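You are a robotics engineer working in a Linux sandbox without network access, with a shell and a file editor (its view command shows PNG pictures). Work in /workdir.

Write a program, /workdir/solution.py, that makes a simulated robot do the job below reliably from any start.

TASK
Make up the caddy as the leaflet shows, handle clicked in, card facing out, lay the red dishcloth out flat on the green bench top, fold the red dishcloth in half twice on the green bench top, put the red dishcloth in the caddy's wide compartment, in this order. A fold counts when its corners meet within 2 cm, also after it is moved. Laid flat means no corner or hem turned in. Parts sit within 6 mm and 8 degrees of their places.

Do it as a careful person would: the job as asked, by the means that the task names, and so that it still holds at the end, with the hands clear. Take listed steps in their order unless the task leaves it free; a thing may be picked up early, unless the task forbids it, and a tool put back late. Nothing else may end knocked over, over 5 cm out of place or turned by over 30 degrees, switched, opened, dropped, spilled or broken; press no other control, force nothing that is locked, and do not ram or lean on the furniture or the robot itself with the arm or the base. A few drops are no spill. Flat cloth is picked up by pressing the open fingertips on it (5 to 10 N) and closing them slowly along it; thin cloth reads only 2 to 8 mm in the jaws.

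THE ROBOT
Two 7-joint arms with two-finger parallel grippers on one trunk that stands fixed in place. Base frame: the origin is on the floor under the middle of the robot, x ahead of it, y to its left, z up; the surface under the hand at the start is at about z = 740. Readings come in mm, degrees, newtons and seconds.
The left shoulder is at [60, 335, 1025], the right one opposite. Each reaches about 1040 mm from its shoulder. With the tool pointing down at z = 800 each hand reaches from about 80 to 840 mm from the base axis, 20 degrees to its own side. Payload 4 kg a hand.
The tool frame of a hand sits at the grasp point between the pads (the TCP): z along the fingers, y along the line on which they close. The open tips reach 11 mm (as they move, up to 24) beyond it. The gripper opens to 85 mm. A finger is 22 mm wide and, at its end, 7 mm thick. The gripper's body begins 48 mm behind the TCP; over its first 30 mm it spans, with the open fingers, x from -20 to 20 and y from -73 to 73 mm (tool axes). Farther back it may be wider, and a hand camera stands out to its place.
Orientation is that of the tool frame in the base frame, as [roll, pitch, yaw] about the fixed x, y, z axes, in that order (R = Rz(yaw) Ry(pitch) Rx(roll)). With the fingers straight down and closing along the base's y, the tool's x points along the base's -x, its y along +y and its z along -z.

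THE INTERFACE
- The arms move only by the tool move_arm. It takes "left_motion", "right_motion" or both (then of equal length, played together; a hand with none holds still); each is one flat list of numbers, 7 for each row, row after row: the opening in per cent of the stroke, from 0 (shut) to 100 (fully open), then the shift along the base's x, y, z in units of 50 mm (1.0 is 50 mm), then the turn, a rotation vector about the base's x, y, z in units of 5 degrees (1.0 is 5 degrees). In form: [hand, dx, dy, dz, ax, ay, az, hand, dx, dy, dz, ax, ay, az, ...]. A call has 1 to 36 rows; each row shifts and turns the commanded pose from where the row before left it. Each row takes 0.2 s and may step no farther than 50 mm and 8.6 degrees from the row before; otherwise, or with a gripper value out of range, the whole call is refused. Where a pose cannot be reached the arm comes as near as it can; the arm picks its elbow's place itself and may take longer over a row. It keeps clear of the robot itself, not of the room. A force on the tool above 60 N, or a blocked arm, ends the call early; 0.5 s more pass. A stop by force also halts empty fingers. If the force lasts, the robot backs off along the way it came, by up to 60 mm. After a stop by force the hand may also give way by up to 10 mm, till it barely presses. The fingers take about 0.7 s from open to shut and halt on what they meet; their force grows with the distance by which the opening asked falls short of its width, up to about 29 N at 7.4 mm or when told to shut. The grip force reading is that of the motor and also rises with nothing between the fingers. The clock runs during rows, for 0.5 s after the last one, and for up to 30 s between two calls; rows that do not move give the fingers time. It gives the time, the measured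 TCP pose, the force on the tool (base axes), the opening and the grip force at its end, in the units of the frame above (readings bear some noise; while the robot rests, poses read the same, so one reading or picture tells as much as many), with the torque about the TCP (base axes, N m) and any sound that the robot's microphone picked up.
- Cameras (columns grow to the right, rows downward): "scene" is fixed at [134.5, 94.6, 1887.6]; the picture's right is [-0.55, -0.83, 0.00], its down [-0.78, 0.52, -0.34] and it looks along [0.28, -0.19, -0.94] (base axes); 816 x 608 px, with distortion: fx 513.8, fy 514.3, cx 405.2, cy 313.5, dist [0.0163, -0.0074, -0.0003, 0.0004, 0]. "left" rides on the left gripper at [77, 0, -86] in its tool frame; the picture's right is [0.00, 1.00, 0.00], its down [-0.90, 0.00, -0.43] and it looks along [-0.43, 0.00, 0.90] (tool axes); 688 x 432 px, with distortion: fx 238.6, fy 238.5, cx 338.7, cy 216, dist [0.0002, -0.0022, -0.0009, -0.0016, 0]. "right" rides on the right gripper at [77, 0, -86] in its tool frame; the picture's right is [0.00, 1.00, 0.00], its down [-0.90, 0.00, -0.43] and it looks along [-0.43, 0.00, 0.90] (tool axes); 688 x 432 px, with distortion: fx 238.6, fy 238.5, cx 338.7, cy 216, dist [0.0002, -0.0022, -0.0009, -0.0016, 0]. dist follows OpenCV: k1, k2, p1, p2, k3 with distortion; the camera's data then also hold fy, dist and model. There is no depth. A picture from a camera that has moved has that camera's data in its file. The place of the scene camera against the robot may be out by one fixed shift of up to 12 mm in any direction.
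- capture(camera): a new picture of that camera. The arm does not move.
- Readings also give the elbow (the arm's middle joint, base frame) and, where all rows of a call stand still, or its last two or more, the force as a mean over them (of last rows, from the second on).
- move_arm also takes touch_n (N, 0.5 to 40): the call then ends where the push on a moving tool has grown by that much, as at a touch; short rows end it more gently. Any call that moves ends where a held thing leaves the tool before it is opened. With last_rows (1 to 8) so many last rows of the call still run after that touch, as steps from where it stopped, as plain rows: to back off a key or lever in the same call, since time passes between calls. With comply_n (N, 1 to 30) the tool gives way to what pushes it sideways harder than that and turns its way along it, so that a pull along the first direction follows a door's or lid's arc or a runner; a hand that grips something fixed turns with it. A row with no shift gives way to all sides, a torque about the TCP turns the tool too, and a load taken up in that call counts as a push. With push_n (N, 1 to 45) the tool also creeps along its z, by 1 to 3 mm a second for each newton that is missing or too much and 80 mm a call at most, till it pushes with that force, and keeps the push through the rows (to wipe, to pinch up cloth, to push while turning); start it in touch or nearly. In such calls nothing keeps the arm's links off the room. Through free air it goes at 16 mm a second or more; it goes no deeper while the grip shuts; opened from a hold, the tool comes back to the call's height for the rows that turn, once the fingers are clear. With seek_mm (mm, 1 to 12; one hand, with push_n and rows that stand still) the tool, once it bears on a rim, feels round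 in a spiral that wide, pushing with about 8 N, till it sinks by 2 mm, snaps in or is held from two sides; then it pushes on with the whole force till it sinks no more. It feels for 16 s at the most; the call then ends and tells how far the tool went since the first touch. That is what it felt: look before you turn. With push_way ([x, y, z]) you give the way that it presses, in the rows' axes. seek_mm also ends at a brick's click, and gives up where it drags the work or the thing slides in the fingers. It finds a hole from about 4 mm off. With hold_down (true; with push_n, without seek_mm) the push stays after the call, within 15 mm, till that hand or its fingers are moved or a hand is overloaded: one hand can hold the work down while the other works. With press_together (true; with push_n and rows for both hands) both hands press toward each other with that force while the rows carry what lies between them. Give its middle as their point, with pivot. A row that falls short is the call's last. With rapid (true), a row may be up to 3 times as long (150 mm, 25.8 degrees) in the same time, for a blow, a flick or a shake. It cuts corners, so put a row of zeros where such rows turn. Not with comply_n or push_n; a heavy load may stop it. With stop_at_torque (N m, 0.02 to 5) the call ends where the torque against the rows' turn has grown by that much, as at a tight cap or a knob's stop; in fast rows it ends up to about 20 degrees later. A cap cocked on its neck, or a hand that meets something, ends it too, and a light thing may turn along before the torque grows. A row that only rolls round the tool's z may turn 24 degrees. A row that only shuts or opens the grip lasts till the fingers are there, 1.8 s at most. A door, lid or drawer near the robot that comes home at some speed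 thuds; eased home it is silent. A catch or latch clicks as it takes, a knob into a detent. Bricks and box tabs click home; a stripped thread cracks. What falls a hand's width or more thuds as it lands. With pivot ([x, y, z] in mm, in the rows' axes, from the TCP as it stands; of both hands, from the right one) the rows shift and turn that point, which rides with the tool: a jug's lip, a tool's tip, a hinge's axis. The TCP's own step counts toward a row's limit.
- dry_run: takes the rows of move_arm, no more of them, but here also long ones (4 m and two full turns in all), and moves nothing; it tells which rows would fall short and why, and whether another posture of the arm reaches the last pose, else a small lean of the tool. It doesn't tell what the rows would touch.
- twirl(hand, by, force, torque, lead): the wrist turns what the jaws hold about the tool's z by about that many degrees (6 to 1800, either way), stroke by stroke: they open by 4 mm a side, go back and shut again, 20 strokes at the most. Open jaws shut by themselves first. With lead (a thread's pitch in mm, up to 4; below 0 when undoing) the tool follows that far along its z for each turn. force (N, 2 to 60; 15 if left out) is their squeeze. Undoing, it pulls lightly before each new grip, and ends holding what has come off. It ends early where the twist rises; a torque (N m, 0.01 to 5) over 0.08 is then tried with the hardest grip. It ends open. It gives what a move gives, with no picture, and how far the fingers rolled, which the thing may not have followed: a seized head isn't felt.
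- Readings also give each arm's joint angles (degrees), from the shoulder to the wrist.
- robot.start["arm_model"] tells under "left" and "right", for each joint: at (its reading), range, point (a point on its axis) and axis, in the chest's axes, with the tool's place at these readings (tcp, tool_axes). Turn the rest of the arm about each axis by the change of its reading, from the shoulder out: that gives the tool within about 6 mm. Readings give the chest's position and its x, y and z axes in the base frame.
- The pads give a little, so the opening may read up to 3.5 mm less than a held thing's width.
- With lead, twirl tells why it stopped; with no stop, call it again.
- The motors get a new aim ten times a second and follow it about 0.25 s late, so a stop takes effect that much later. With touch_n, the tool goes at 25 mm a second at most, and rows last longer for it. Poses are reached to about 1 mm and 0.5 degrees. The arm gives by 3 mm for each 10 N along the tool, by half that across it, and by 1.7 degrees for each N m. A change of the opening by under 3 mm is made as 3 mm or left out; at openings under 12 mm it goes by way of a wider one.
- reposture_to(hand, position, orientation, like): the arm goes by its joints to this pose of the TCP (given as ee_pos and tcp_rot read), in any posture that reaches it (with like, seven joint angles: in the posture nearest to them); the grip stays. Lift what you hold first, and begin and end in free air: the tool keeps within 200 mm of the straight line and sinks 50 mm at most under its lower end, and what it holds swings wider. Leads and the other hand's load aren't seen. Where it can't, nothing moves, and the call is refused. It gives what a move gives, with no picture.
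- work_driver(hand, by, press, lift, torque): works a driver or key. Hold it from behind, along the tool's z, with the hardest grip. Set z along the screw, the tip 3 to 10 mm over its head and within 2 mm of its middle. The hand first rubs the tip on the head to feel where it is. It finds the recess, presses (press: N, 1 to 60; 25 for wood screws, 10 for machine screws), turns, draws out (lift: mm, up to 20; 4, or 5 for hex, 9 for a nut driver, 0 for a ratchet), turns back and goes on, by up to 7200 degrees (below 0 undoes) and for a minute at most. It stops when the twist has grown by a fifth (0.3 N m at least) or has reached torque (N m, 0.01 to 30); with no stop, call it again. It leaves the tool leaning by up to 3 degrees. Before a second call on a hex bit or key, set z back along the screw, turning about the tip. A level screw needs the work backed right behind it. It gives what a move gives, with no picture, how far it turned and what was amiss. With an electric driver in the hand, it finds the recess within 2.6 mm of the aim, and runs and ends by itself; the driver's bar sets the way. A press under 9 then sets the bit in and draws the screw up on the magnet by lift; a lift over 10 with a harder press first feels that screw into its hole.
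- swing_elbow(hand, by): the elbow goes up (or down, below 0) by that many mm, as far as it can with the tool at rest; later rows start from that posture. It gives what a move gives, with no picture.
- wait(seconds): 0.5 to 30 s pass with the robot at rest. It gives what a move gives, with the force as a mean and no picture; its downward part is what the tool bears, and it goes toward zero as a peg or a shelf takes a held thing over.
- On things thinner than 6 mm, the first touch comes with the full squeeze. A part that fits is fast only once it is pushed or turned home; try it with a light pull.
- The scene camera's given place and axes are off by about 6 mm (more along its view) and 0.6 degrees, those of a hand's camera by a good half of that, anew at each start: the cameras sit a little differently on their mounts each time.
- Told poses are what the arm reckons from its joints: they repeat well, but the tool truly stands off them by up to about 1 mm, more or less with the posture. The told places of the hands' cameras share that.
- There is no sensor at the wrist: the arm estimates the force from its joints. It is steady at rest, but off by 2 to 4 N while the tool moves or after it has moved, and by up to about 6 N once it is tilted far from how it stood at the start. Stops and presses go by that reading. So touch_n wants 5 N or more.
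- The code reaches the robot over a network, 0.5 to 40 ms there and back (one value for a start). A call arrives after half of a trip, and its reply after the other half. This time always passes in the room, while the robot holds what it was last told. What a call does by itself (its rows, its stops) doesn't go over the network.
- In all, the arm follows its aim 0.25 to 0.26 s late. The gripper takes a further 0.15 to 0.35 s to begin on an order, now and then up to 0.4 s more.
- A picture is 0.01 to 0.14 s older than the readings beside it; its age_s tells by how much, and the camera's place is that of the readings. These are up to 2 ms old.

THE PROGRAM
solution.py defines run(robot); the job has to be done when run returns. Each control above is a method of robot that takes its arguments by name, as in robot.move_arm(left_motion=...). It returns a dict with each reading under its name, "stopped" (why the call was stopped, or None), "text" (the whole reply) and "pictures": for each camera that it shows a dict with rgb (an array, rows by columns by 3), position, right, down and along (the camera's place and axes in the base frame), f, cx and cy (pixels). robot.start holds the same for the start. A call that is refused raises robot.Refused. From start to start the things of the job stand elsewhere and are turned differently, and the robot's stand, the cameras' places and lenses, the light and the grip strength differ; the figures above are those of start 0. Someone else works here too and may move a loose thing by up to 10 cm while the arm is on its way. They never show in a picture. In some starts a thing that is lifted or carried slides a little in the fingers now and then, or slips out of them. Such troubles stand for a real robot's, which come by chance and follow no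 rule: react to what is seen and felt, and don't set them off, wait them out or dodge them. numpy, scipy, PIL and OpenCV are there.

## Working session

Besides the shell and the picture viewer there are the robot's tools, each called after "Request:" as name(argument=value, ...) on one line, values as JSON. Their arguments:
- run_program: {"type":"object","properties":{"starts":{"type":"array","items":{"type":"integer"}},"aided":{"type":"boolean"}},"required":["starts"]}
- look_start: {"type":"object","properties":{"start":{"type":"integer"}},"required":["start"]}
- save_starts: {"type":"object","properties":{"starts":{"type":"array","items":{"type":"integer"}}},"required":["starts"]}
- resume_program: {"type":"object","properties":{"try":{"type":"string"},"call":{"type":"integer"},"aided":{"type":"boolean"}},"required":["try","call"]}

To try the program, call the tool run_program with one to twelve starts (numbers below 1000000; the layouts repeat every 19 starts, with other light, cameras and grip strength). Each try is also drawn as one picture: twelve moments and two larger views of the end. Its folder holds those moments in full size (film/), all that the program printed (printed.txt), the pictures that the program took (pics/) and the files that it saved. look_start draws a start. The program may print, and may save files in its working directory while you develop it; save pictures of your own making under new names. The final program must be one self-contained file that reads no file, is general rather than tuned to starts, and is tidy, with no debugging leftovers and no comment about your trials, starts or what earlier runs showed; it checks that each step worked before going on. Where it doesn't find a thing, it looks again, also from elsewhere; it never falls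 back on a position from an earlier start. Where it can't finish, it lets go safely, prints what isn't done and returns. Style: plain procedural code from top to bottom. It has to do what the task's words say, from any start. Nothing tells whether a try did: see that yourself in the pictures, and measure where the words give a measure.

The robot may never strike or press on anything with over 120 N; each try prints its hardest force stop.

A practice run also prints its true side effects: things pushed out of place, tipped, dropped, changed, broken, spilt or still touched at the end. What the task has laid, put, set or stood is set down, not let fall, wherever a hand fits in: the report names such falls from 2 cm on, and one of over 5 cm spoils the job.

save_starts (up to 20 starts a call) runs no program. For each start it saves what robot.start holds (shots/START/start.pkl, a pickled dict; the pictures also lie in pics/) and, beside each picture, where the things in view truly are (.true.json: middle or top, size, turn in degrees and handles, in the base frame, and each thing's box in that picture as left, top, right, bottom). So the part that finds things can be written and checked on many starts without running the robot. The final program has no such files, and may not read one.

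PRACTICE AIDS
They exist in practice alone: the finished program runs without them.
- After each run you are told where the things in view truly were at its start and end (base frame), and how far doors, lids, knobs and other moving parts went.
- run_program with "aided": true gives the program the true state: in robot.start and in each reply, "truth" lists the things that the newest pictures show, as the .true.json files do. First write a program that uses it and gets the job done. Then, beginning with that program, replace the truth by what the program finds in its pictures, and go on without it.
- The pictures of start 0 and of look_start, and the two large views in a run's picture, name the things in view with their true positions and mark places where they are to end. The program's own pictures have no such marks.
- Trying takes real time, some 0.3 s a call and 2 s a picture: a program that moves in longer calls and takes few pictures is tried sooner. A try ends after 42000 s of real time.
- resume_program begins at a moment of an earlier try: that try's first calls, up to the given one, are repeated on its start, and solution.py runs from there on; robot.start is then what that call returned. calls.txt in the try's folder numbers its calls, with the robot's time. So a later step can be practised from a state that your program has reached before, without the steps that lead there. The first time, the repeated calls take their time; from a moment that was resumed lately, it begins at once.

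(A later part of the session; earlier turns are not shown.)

```bash
cd /workdir; cat src/f_see_cloth.py
```

```text
# ---------------------------------------------------------------- seeing the cloth

def disc(radius):
    return cv2.getStructuringElement(cv2.MORPH_ELLIPSE, (2 * radius + 1, 2 * radius + 1))


def cloth_colours(picture):
    """Each pixel's redness against the bench, and whether it belongs to the cloth."""
    rgb = cv2.GaussianBlur(picture["rgb"].astype(np.float32), (0, 0), 0.7) + 4
    redness = np.log(rgb[..., 0] / rgb[..., 1])
    blueness = np.log(rgb[..., 2] / rgb[..., 1])
    bench = (redness < -0.03) & (redness > -0.4) & (rgb[..., 1] > 60)
    bench_red, bench_blue = (np.median(c[bench]) if bench.any() else 0.0 for c in (redness, blueness))
    redness, blueness = redness - bench_red, blueness - bench_blue
    red = (redness > 0.6) & (blueness > -0.2 * redness + 0.02) & (rgb[..., 0] > 50)
    red = cv2.morphologyEx(red.astype(np.uint8), cv2.MORPH_OPEN, disc(1))
    pale = (redness > 0.18) & (blueness > -0.06 - 0.3 * redness) & (rgb[..., 0] > 60)
    mask = (red > 0) | (pale & (cv2.dilate(red, disc(14)) > 0))
    return redness, mask.astype(np.float32)


def see_cloth(picture, middle, z=BENCH_Z + 2, half=320):
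    """The cloth from above: its outline, its whole red checks and those of its own corners that lie clear."""
    redness, mask = (plan_view(picture, image, middle, half, z) for image in cloth_colours(picture))
    mask = cv2.morphologyEx((mask > 0.5).astype(np.uint8), cv2.MORPH_CLOSE, disc(6))
    found = cv2.findContours(cv2.morphologyEx(mask, cv2.MORPH_OPEN, disc(1)), cv2.RETR_EXTERNAL, cv2.CHAIN_APPROX_NONE)[0]
    if not found or max(map(cv2.contourArea, found)) < 2500:
        return None
    contour = max(found, key=cv2.contourArea)
    mask = cv2.fillPoly(np.zeros_like(mask), [contour], 1)
    origin = np.asarray(middle[:2], float) - half
    cloth = {"outline": contour[::-1, 0] + origin, "mask": mask, "redness": redness, "origin": origin,
             "area": float(mask.sum()), "middle": np.argwhere(mask).mean(0)[::-1] + origin}
    red = (redness > np.mean(np.percentile(redness[mask > 0], [15, 70]))) & (mask > 0)
    red = cv2.morphologyEx(red.astype(np.uint8), cv2.MORPH_OPEN, disc(2))
    quads = [quad_of(c[:, 0] + origin) for c in cv2.findContours(red, cv2.RETR_EXTERNAL, cv2.CHAIN_APPROX_NONE)[0]]
    cloth["checks"] = [quad for quad in quads if quad is not None]
    corners = [corner for quad in cloth["checks"] for corner in own_corners(cloth, quad)]
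    cloth["corners"] = sorted((c for c in corners if c["flaw"] < 13 and in_view(picture, c["tip"] - 10 * c["inward"])),
                              key=lambda corner: corner["flaw"])
    cloth["whole"] = in_view(picture, cloth["middle"] + 1.06 * (cloth["outline"] - cloth["middle"]))
    cloth["all corners"] = corners  #D
    return cloth


def in_view(picture, points):
    points = np.atleast_2d(points)
    column, line = project(picture, np.column_stack([points, np.full(len(points), BENCH_Z)])).T
    return bool(np.all((np.abs(column - picture["cx"]) < 325) & (line > 4) & (line < picture["free rows"] + 4)))


def fit_line(points):
    middle = points.mean(0)
    return middle, np.linalg.svd(points - middle, full_matrices=False)[2][0]


def crossing(line, other_line):
    (a, way_a), (b, way_b) = line, other_line
    return a + way_a * np.linalg.lstsq(np.stack([way_a, -way_b], 1), b - a, rcond=None)[0][0]


def quad_of(points):
    """The four corners of a red patch, anticlockwise, if it is a whole check."""
    middle, size, turn = cv2.minAreaRect(points.astype(np.float32))
    if min(size) < 0.7 * CHECK or max(size) > 1.35 * CHECK:
        return None
    bearing = np.degrees(np.arctan2(*(points - middle).T[::-1]))
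    sides = [points[np.abs(wrap(bearing - turn - 90 * k)) < 33] for k in range(4)]
    if min(map(len, sides)) < 5:
        return None
    lines = [fit_line(side) for side in sides]
    quad = np.array([crossing(lines[k - 1], lines[k]) for k in range(4)])
    stray = [abs(cv2.pointPolygonTest(quad.astype(np.float32), tuple(p), True)) for p in points[::4]]
    return quad if np.mean(stray) < 1.3 else None


def read_at(cloth, name, points):
    """The values of one of the cloth's maps at places on the bench."""
    at = np.clip(np.round(points - cloth["origin"]).astype(int), 0, len(cloth[name]) - 1)
    return cloth[name][at[..., 1], at[..., 0]]


def own_corners(cloth, quad):
    """The corners of a check at which the cloth ends on two sides, just as the weave's pattern does."""
    beyond = np.arange(0.5, 24)
    ends = []
    for k in range(4):
        a, b = quad[k - 1], quad[k]
        outward = unit(a + b - quad[k - 2] - quad[k - 3])
        cover = read_at(cloth, "mask", np.linspace(a, b, 12)[1:-1, None] + beyond[:, None] * outward)
        ends.append(min(((cover != (beyond < hem + 1)).sum(1).mean(), hem) for hem in (1.0, STRIPE)))
    corners = []
    for k in range(4):
        (miss_a, hem_a), (miss_b, hem_b) = ends[k], ends[(k + 1) % 4]
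        edges = [quad[k - 1] - quad[k], quad[(k + 1) % 4] - quad[k]]
        ways = [unit(edge) for edge in edges]
        flaw = miss_a + miss_b + 12 * abs(ways[0] @ ways[1]) + sum(abs(np.linalg.norm(e) - CHECK) for e in edges) / 2
        if max(miss_a, miss_b) < 5:
            corners.append({"tip": quad[k] - hem_b * ways[0] - hem_a * ways[1], "ways": ways, "flaw": flaw,
                            "inward": unit(ways[0] + ways[1]), "pale": [hem_a == STRIPE, hem_b == STRIPE]})
    return corners


def tip_of(cloth, way=None):
    """The outline's outermost point, along a way if one is given, and the way from it into the cloth."""
    offsets = cloth["outline"] - cloth["middle"]
    tip = cloth["outline"][np.argmax(np.linalg.norm(offsets, axis=1) if way is None else offsets @ way)]
    points = np.argwhere(cloth["mask"])[:, ::-1] + cloth["origin"] - tip
    return {"tip": tip, "inward": unit(points[np.linalg.norm(points, axis=1) < 70].mean(0))}


def free_hem(cloth, corner):
    """Of the two hems at a corner the one that lies free farther: that length, its way, and the way into the cloth."""
    hems = []
    for way, into in (corner["ways"], corner["ways"][::-1]):
        line = corner["tip"] + np.arange(20, 140)[:, None] * way
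        free = read_at(cloth, "mask", line + 8 * into) > read_at(cloth, "mask", line - 8 * into)
        hems.append((20 + np.argmin(np.append(free, False)), way, into))
    return max(hems, key=lambda hem: hem[0])


def border_of(cloth):
    """The outline at every millimetre: its points, their ways along, and how well these agree with the weave."""
    points = gaussian_filter(cloth["outline"], (2, 0), mode="wrap")
    travelled = np.cumsum(np.linalg.norm(points - np.roll(points, 1, 0), axis=1))
    points = np.stack([np.interp(np.arange(travelled[-1]), travelled, axis) for axis in points.T], 1)
    ways = np.array([unit(step) for step in np.roll(points, -14, 0) - np.roll(points, 14, 0)])
    along_y, along_x = np.gradient(cv2.GaussianBlur(cloth["redness"], (0, 0), 1.5))
    slope = (along_x + 1j * along_y) * cv2.erode(cloth["mask"], disc(6))
    cloth["weave"] = gaussian_filter(slope ** 4 / (np.abs(slope) ** 2 + 1e-9), 12) / (gaussian_filter(np.abs(slope) ** 2, 12) + 1e-9)
    weave = read_at(cloth, "weave", points + 18 * left_of(ways.T).T)
    return points, ways, (weave / (ways @ [1, 1j]) ** 4).real


def hems_of(cloth):
    """The long, smooth pieces of the outline that run with the weave, each with a pinch near either end."""
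    points, ways, agreement = border_of(cloth)
    bend = 1 - np.sum(np.roll(ways, 14, 0) * np.roll(ways, -14, 0), 1)
    bend = gaussian_filter(bend, 3, mode="wrap")
    breaks = np.flatnonzero((bend > 0.42) & (bend > np.roll(bend, 1)) & (bend >= np.roll(bend, -1)))
    hems = []
    for first, last in zip(breaks, np.roll(breaks, -1)):
        piece = (first + np.arange((last - first - 1) % len(points) + 2)) % len(points)
        gains = np.where(np.minimum(np.arange(len(piece)), np.arange(len(piece))[::-1]) < 16, 0.2, agreement[piece] - 0.05)
        total = np.cumsum(gains)
        end = np.argmax(total - np.minimum.accumulate(total))
        piece = piece[np.argmin(total[:end + 1]):end + 1]
        if not 150 < len(piece) < 1.15 * SIDE or agreement[piece].mean() < 0.25:
            continue
        pinches = [pinch_by_hem(cloth, points[piece[::sign]], sign) for sign in (1, -1)]
        if None not in pinches and np.linalg.norm(pinches[0]["place"] - pinches[1]["place"]) > 112:
            hems.append({"pinches": pinches, "into": left_of(unit(points[piece[-1]] - points[piece[0]])),
                         "length": min(len(piece) + 8, SIDE) - sum(pinch["inset"] for pinch in pinches),
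                         "worth": len(piece) * (0.6 + 0.5 * agreement[piece].mean()) + 35 * sum(p["corner"] for p in pinches)})
    return hems


def pinch_by_hem(cloth, run, sign):
    """The first place along a piece of outline where both fingers stand on the cloth and leave a flap outside."""
    for corner in cloth["corners"]:
        if np.linalg.norm(corner["tip"] - run[0]) < 22:
            into, along = sorted(corner["ways"], key=lambda way: way @ (run[60] - run[10]))
            into = unit(into + sign * left_of(unit(run[80] - run[10])))
            return {"place": corner["tip"] + 15 * along + 39 * into, "into": into, "inset": 15, "corner": True}
    for inset in range(15, 70, 3):
        along = unit(run[inset + 45] - run[max(inset - 15, 12)])
        into = sign * left_of(along)
        soles = run[inset] + np.arange(14, 68)[:, None, None] * into + np.array([-12, 0, 12])[:, None] * along
        if read_at(cloth, "mask", soles).all():
            return {"place": run[inset] + 39 * into, "into": into, "inset": inset, "corner": False}
    return None


def place_by_corner(cloth, corner):
    """A place to pinch near a corner, and the way along which the fingers close there."""
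    _, along, into = free_hem(cloth, corner) if "ways" in corner else (0, corner["inward"], np.zeros(2))
    return corner["tip"] + 39 * along + 15 * into, along


def place_on_top(cloth):
    """A place on the flat top of folded cloth, towards its near right corner, and the way of the weave there."""
    quad = min(cloth["checks"], key=np.sum)
    inward = cloth["middle"] - quad.mean(0)
    along = max((unit(side) for side in quad - np.roll(quad, 1, 0)), key=lambda way: way @ (inward + 30 * AHEAD))
    return quad.mean(0) + 22 * along, along


def place_by_tail(cloth, tip):
    """A place at the outline a hand's breadth from a tip, on the side that looks most like a hem, and the way along."""
    points, ways, agreement = border_of(cloth)
    sides = [(np.argmin(np.linalg.norm(points - tip, axis=1)) + sign * np.arange(50, 111)) % len(points) for sign in (1, -1)]
    k = max(sides, key=lambda side: agreement[side].mean() + ways[side[8]] @ ways[side[-8]])[30]
    return points[k] + 15 * left_of(ways[k]), ways[k]


def lies_flat(cloth):
    """Whether all checks show whole and all four corners lie clear, a side's length from each other."""
    tips = np.array([corner["tip"] for corner in cloth["corners"]]).reshape(-1, 2)
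    sides = [np.linalg.norm(a - b) for k, a in enumerate(tips) for b in tips[:k]]
    errors = [np.abs(np.linalg.norm(quad - np.roll(quad, 1, 0), axis=1) - CHECK).max() for quad in cloth["checks"]]
    print("flat?", np.sort(sides), len(errors), max(errors, default=0)); TC()  #D
    return len(tips) == 4 and min(sides) > SIDE - 14 and len(errors) == 36 and max(errors) < 9


def rectangle_of(cloth, towards):
    """The rectangle round the cloth: its middle, its axis nearest to a way, its length along and across that."""
    middle, size, turn = cv2.minAreaRect(cloth["outline"].astype(np.float32))
    quarters = int(round(wrap(angle_of(towards) - turn) / 90))
    return np.array(middle), heading(turn + 90 * quarters), np.roll(size, quarters)


def is_pack(cloth):
    """Whether the cloth lies folded small, rather than crumpled or spread."""
    return len(cloth["checks"]) > 4 and 0.84 * rectangle_of(cloth, AHEAD)[2].prod() < cloth["area"] < 0.34 * SIDE ** 2


def section(cloth, point, way):
    """The cloth along a line: the distances from the point at which it lies, and its redness there."""
    ticks = np.arange(-220, 221)
    band = point + ticks[:, None, None] * way + np.arange(-7, 8)[:, None] * left_of(way)
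    inside = np.flatnonzero(read_at(cloth, "mask", band).mean(1) > 0.5)
    if len(inside) < 60:
        raise Setback("the dishcloth does not lie as expected")
    span = slice(inside[0], inside[-1] + 1)
    return ticks[span], read_at(cloth, "redness", band).mean(1)[span]


def from_pale_hem(cloth, point, way):
    """The way along a line across the cloth, or its opposite, whichever leads away from the pale hem."""
    redness = section(cloth, point, way)[1]
    return way if redness[3:9].mean() < redness[-9:-3].mean() else -way


def stripe_start(ticks, redness, guess, reach=22.0):
    """The tick at which a pale stripe begins, near a guess."""
    near = np.abs(ticks - guess - STRIPE / 2) < reach
    paleness = np.clip((redness[near].max() + redness[near].min()) / 2 - redness[near], 0, None)
    return np.average(ticks[near], weights=paleness) - STRIPE / 2


def half_way(cloth, point, way):
    """The weave's middle on a line across the cloth; the fourth stripe from the pale hem begins there."""
    way = from_pale_hem(cloth, point, way)
    ticks, redness = section(cloth, point, way)
    return point + way * stripe_start(ticks, redness, ticks.mean())


def off_centre(picture, p, opening, way):
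    """How far the weave's middle lies from midway between wide open fingers, along the way from the pale hem."""
    def profile(image, points):
        pixels = project(picture, points[:, None] + ticks[:, None] * np.append(way, 0)).astype(np.float32)
        return np.median(cv2.remap(image, pixels[..., 0], pixels[..., 1], cv2.INTER_LINEAR), 0)

    ticks, (across, _, down) = np.arange(-62, 62.1, 0.2), tool_axes(p).T
    brightness = profile(picture["rgb"].mean(2, dtype=np.float32), p[:3] + 11 * across - np.arange(12)[:, None] * down)
    darkening = -np.gradient(gaussian_filter(np.log(brightness + 10), 3)) * np.sign(ticks)
    pad_backs = [ticks[np.argmax(darkening * (np.abs(ticks - side * (opening / 2 + 7)) < 6))] for side in (-1, 1)]
    between = p[:3] + 18 * down - np.arange(30)[:, None] * across
    between[:, 2] = BENCH_Z + 4
    redness = profile(cloth_colours(picture)[0], between)
    print("pads %.1f %.1f" % tuple(pad_backs), way)  #D
    return stripe_start(ticks - np.mean(pad_backs), redness, 0, 13)


def layer_offset(cloth, near, far):
    """The way from the pale hem of doubled cloth, and how far that way the lower layer lies beside the top one at the near hem.

    The outline shows part of it; and the weave hangs askew, longer from the corner where its two pale hems meet.
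    """
    along = unit(far - near)
    way = from_pale_hem(cloth, near + 25 * along, left_of(along))
    ticks = section(cloth, near + 20 * along, way)[0]
    return way, 0.45 * (ticks[0] + ticks[-1]) + 2.8 * from_pale_hem(cloth, near + 25 * way, along) @ along


def fold_line(cloth, way):
    """The two ends, right and left, of the line on which the cloth folds in half along a way."""
    middle, way, size = rectangle_of(cloth, way)
    right, left = (half_way(cloth, middle + side * (size[1] / 2 - 28) * left_of(way), way) for side in (-1, 1))
    ticks, _ = section(cloth, (right + left) / 2, unit(left - right))
    return [(right + left) / 2 + end * unit(left - right) for end in (ticks[0] + 1, ticks[-1] - 1)]


def open_corner(cloth):
    """The near right corner of folded cloth, where its own corners meet, and the ways of the two sides from there."""
    middle, way, _ = rectangle_of(cloth, AHEAD)
    ways = np.array([way, left_of(way)])
    offsets = (cloth["outline"] - middle) @ ways.T
    return middle + offsets[(offsets < 0).all(1)].min(0) @ ways, ways


def jut_of(cloth):
    """How far the lower layers reach out beyond the top one at the open corner, going by the top one's stripes."""
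    corner, ways = open_corner(cloth)
    ticks = np.arange(85)[:, None]
    patch = read_at(cloth, "redness", corner + ticks[:, None] * ways[0] + ticks * ways[1])
    juts = []
    for lines in (patch[:, 15:65], patch[15:65].T):
        redness = gaussian_filter(np.median(lines, 1), 3)
        stripe = 36 + redness[36:].argmin()
        pale_hem = stripe > 50 and redness[stripe - 47] < (redness[stripe] + redness[stripe - 24]) / 2
        juts.append(max(0, stripe - CHECK - STRIPE / 2 - pale_hem * STRIPE))
    print("juts", juts)  #D
    return np.hypot(*juts)
```

```bash
cd /workdir; diff <(cat src_077/*.py) <(cat src/*.py)
```

```text
53a54
> MORE = False  #D
810,817c811,818
< def find_part(name, near):
<     """Finds a part where it stands; the pad is stood up first if it does not."""
<     try:
<         return locate("left", name, TRAY_Z, near)
<     except Trouble:
<         if name != "pad":
<             raise
<     return locate("left", name, TRAY_Z, stand_pad_up(near))
---
> def find_part(name, near, missed):
>     """Finds a part where it stands; a pad that is not seen standing, or that the grip has missed, is stood up first."""
>     if name == "pad":
>         if not missed:
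>             with suppress(Trouble):
>                 return locate("left", name, TRAY_Z, near)
>         near = stand_pad_up(near)
>     return locate("left", name, TRAY_Z, near)
824a826
>     missed = False
827,828c829,830
<         place = find_part(name, place)
<         propped = len(place) > 3
---
>         place = find_part(name, place, missed)
>         propped, missed = len(place) > 3, False
834c836,837
<             if not pick_up(name, source):
---
>             missed = not pick_up(name, source)
>             if missed:
1136,1137c1139,1140
< def stripes_between(picture, p, opening, way, guesses):
<     """Where stripes begin, near guesses, from midway between wide open fingers; the way leads from the pale hem."""
---
> def off_centre(picture, p, opening, way):
>     """How far the weave's middle lies from midway between wide open fingers, along the way from the pale hem."""
1150c1153
<     return np.array([stripe_start(ticks - np.mean(pad_backs), redness, guess, 13) for guess in guesses])
---
>     return stripe_start(ticks - np.mean(pad_backs), redness, 0, 13)
1172,1173c1175,1176
< def jut_of(cloth):
<     """How far the lower layers reach out beyond the top one at the near right corner, going by the top one's stripes."""
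---
> def open_corner(cloth):
>     """The near right corner of folded cloth, where its own corners meet, and the ways of the two sides from there."""
1177c1180,1185
<     corner = middle + offsets[(offsets < 0).all(1)].min(0) @ ways
---
>     return middle + offsets[(offsets < 0).all(1)].min(0) @ ways, ways
> 
> 
> def jut_of(cloth):
>     """How far the lower layers reach out beyond the top one at the open corner, going by the top one's stripes."""
>     corner, ways = open_corner(cloth)
1296,1297c1304,1310
< def centre_over(spots, way, guesses, aims):
<     """Shifts open hands along a way until the guessed stripes lie evenly between the fingers, but for each hand's aim."""
---
> def pinch_doubled(spots, way, offset):
>     """Rolls both layers of doubled cloth up between wide open fingers that are centred on the weave by sight.
> 
>     At the near, right hand the lower layer lies offset along a way, and that hand stands partly towards it.
>     """
>     aims = {"left": 0, "right": np.clip(0.75 * offset, -3.5, 3.5)}
>     come_over(spots, 70)
1300,1301c1313,1314
<         misses = {hand: stripes_between(take(hand), here(hand), width(hand), way, guesses).mean() + aims[hand] for hand in spots}
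<         print("centre", [(here(h), width(h), misses[h]) for h in spots])  #D
---
>         misses = {hand: off_centre(take(hand), here(hand), width(hand), way) + aims[hand] for hand in HANDS}
>         print("centre", [(here(h), width(h), misses[h]) for h in spots], offset)  #D
1304,1326c1317,1320
<     return spots
< 
< 
< def raise_ridge(spots, way, offset):
<     """Pushes both layers of doubled cloth up into a ridge through two spots; gives the height at which to take it."""
<     middle = np.mean([p[:2] + 18 * tool_axes(p)[:2, 2] for p in spots.values()], 0)
<     spot = {"left": touch_pose("left", middle, spots["left"][3])}
<     come_over(spot, 66)
<     press_on(centre_over(spot, way, [0], {"left": offset / 4}), 5)
<     slide_fingers(["left"], -44, push_n=6)
<     z = here("left")[2] + 7
<     move("left", shifted(here("left"), dz=60), speed=100)
<     print("ridge", offset, z); TC()  #D
<     return z
< 
< 
< def pinch_ridge(spots, way, offset):
<     """Raises a ridge in doubled cloth and shuts both hands on it clear of the bench, so that its layers can nest."""
<     z = raise_ridge(spots, way, offset)
<     come_over(spots, 85)
<     spots = centre_over(spots, way, [-29, 29], dict.fromkeys(HANDS, 0))
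<     move_both({hand: [at_height(p, z)] for hand, p in spots.items()}, speed=50)
<     slide_fingers(HANDS, SHUT)
---
>     press_on(spots, 4)
>     slide_fingers(HANDS, SHUT, push_n=6)
>     if len(lift_pinched(HANDS)) < 2:
>         raise Slipped("the fingers get no hold of the doubled dishcloth")
1329,1333c1323,1335
< def pinch_wide(spots, way, offset):
<     """Rolls both layers of doubled cloth up between wide open fingers; the near, right hand favours the lower layer."""
<     come_over(spots, 70)
<     press_on(centre_over(spots, way, [0], {"left": 0, "right": np.clip(0.75 * offset, -3.5, 3.5)}), 4)
<     slide_fingers(HANDS, SHUT, push_n=6)
---
> def smooth_corner(tip, outward, top):
>     """Strokes out to a corner with shut fingers just over the cloth's top and presses it, so that no curl stands up there."""
>     place = tip - 13 * outward
>     end = at_height(touch_pose("right", place, nearest_yaw("right", place, angle_of(outward) + 90)), top + TIP + 3)
>     end[:2] = place - TIP * tool_axes(end)[:2, 2]
>     start = shifted(end, -32 * outward, 5)
>     set_opening("right", 0)
>     go_to("right", shifted(start, dz=25))
>     move("right", start, end, speed=50)
>     move("right", shifted(end, dz=-10), speed=25, touch_n=8)
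>     play({"right": [row("right", here("right"), here("right"))] * 4}, push_n=8)
>     print("smoothed", here("right"), force("right"))  #D
>     move("right", shifted(here("right"), dz=30), speed=80)
1638d1639
<     """Folds the doubled cloth across; a ridge takes both layers along only as long as the cloth is not creased there."""
1640,1646c1641,1651
<     take_hold, insets = (pinch_wide, (27, 14)) if state["creased"] else (pinch_ridge, (21, 19))
<     spots, yaws = plan_fold(line, insets, path)
<     take_hold(spots, *layer_offset(cloth, *line))
<     state["creased"] = True
<     if len(lift_pinched(HANDS)) < 2:
<         raise Slipped("the fingers get no hold of the doubled dishcloth")
<     return check_folded(fold(yaws, path), SIDE / 2, leeway)
---
>     spots, yaws = plan_fold(line, (27, 14), path)
>     pinch_doubled(spots, *layer_offset(cloth, *line))
>     cloth = fold(yaws, path)
>     if MORE:  #D
>         with suppress(Setback): check_folded(cloth, SIDE / 2, leeway)  #D
>         leeway = 30  #D
>     corner, ways = open_corner(check_folded(cloth, SIDE / 2, leeway))
>     rest("left")
>     smooth_corner(corner, -unit(ways.sum(0)), BENCH_Z + 7)
>     if MORE: check_folded(view_cloth("right", 1000), SIDE / 2, 17)  #D
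>     return cloth
1654d1658
<     rest("left")
1656c1660
<     cloth = check_folded(view_cloth(z=1000), SIDE / 2, 22)
---
>     cloth = check_folded(view_cloth(z=1000), SIDE / 2, 18)
1669c1673
<     cloth = check_folded(view_cloth("right", 980), SIDE / 2, 18)
---
>     cloth = check_folded(view_cloth("right", 980), SIDE / 2, 17)
1699c1703
<             cloth = fold_second(fold_first(cloth), min(15 + attempt, 18))
---
>             cloth = fold_second(fold_first(cloth), min(11 + attempt, 15))
1722c1726
<     state.update(robot=robot, step=0, creased=False, holds={}, mount={hand: np.zeros(6) for hand in HANDS},
---
>     state.update(robot=robot, step=0, holds={}, mount={hand: np.zeros(6) for hand in HANDS},
```

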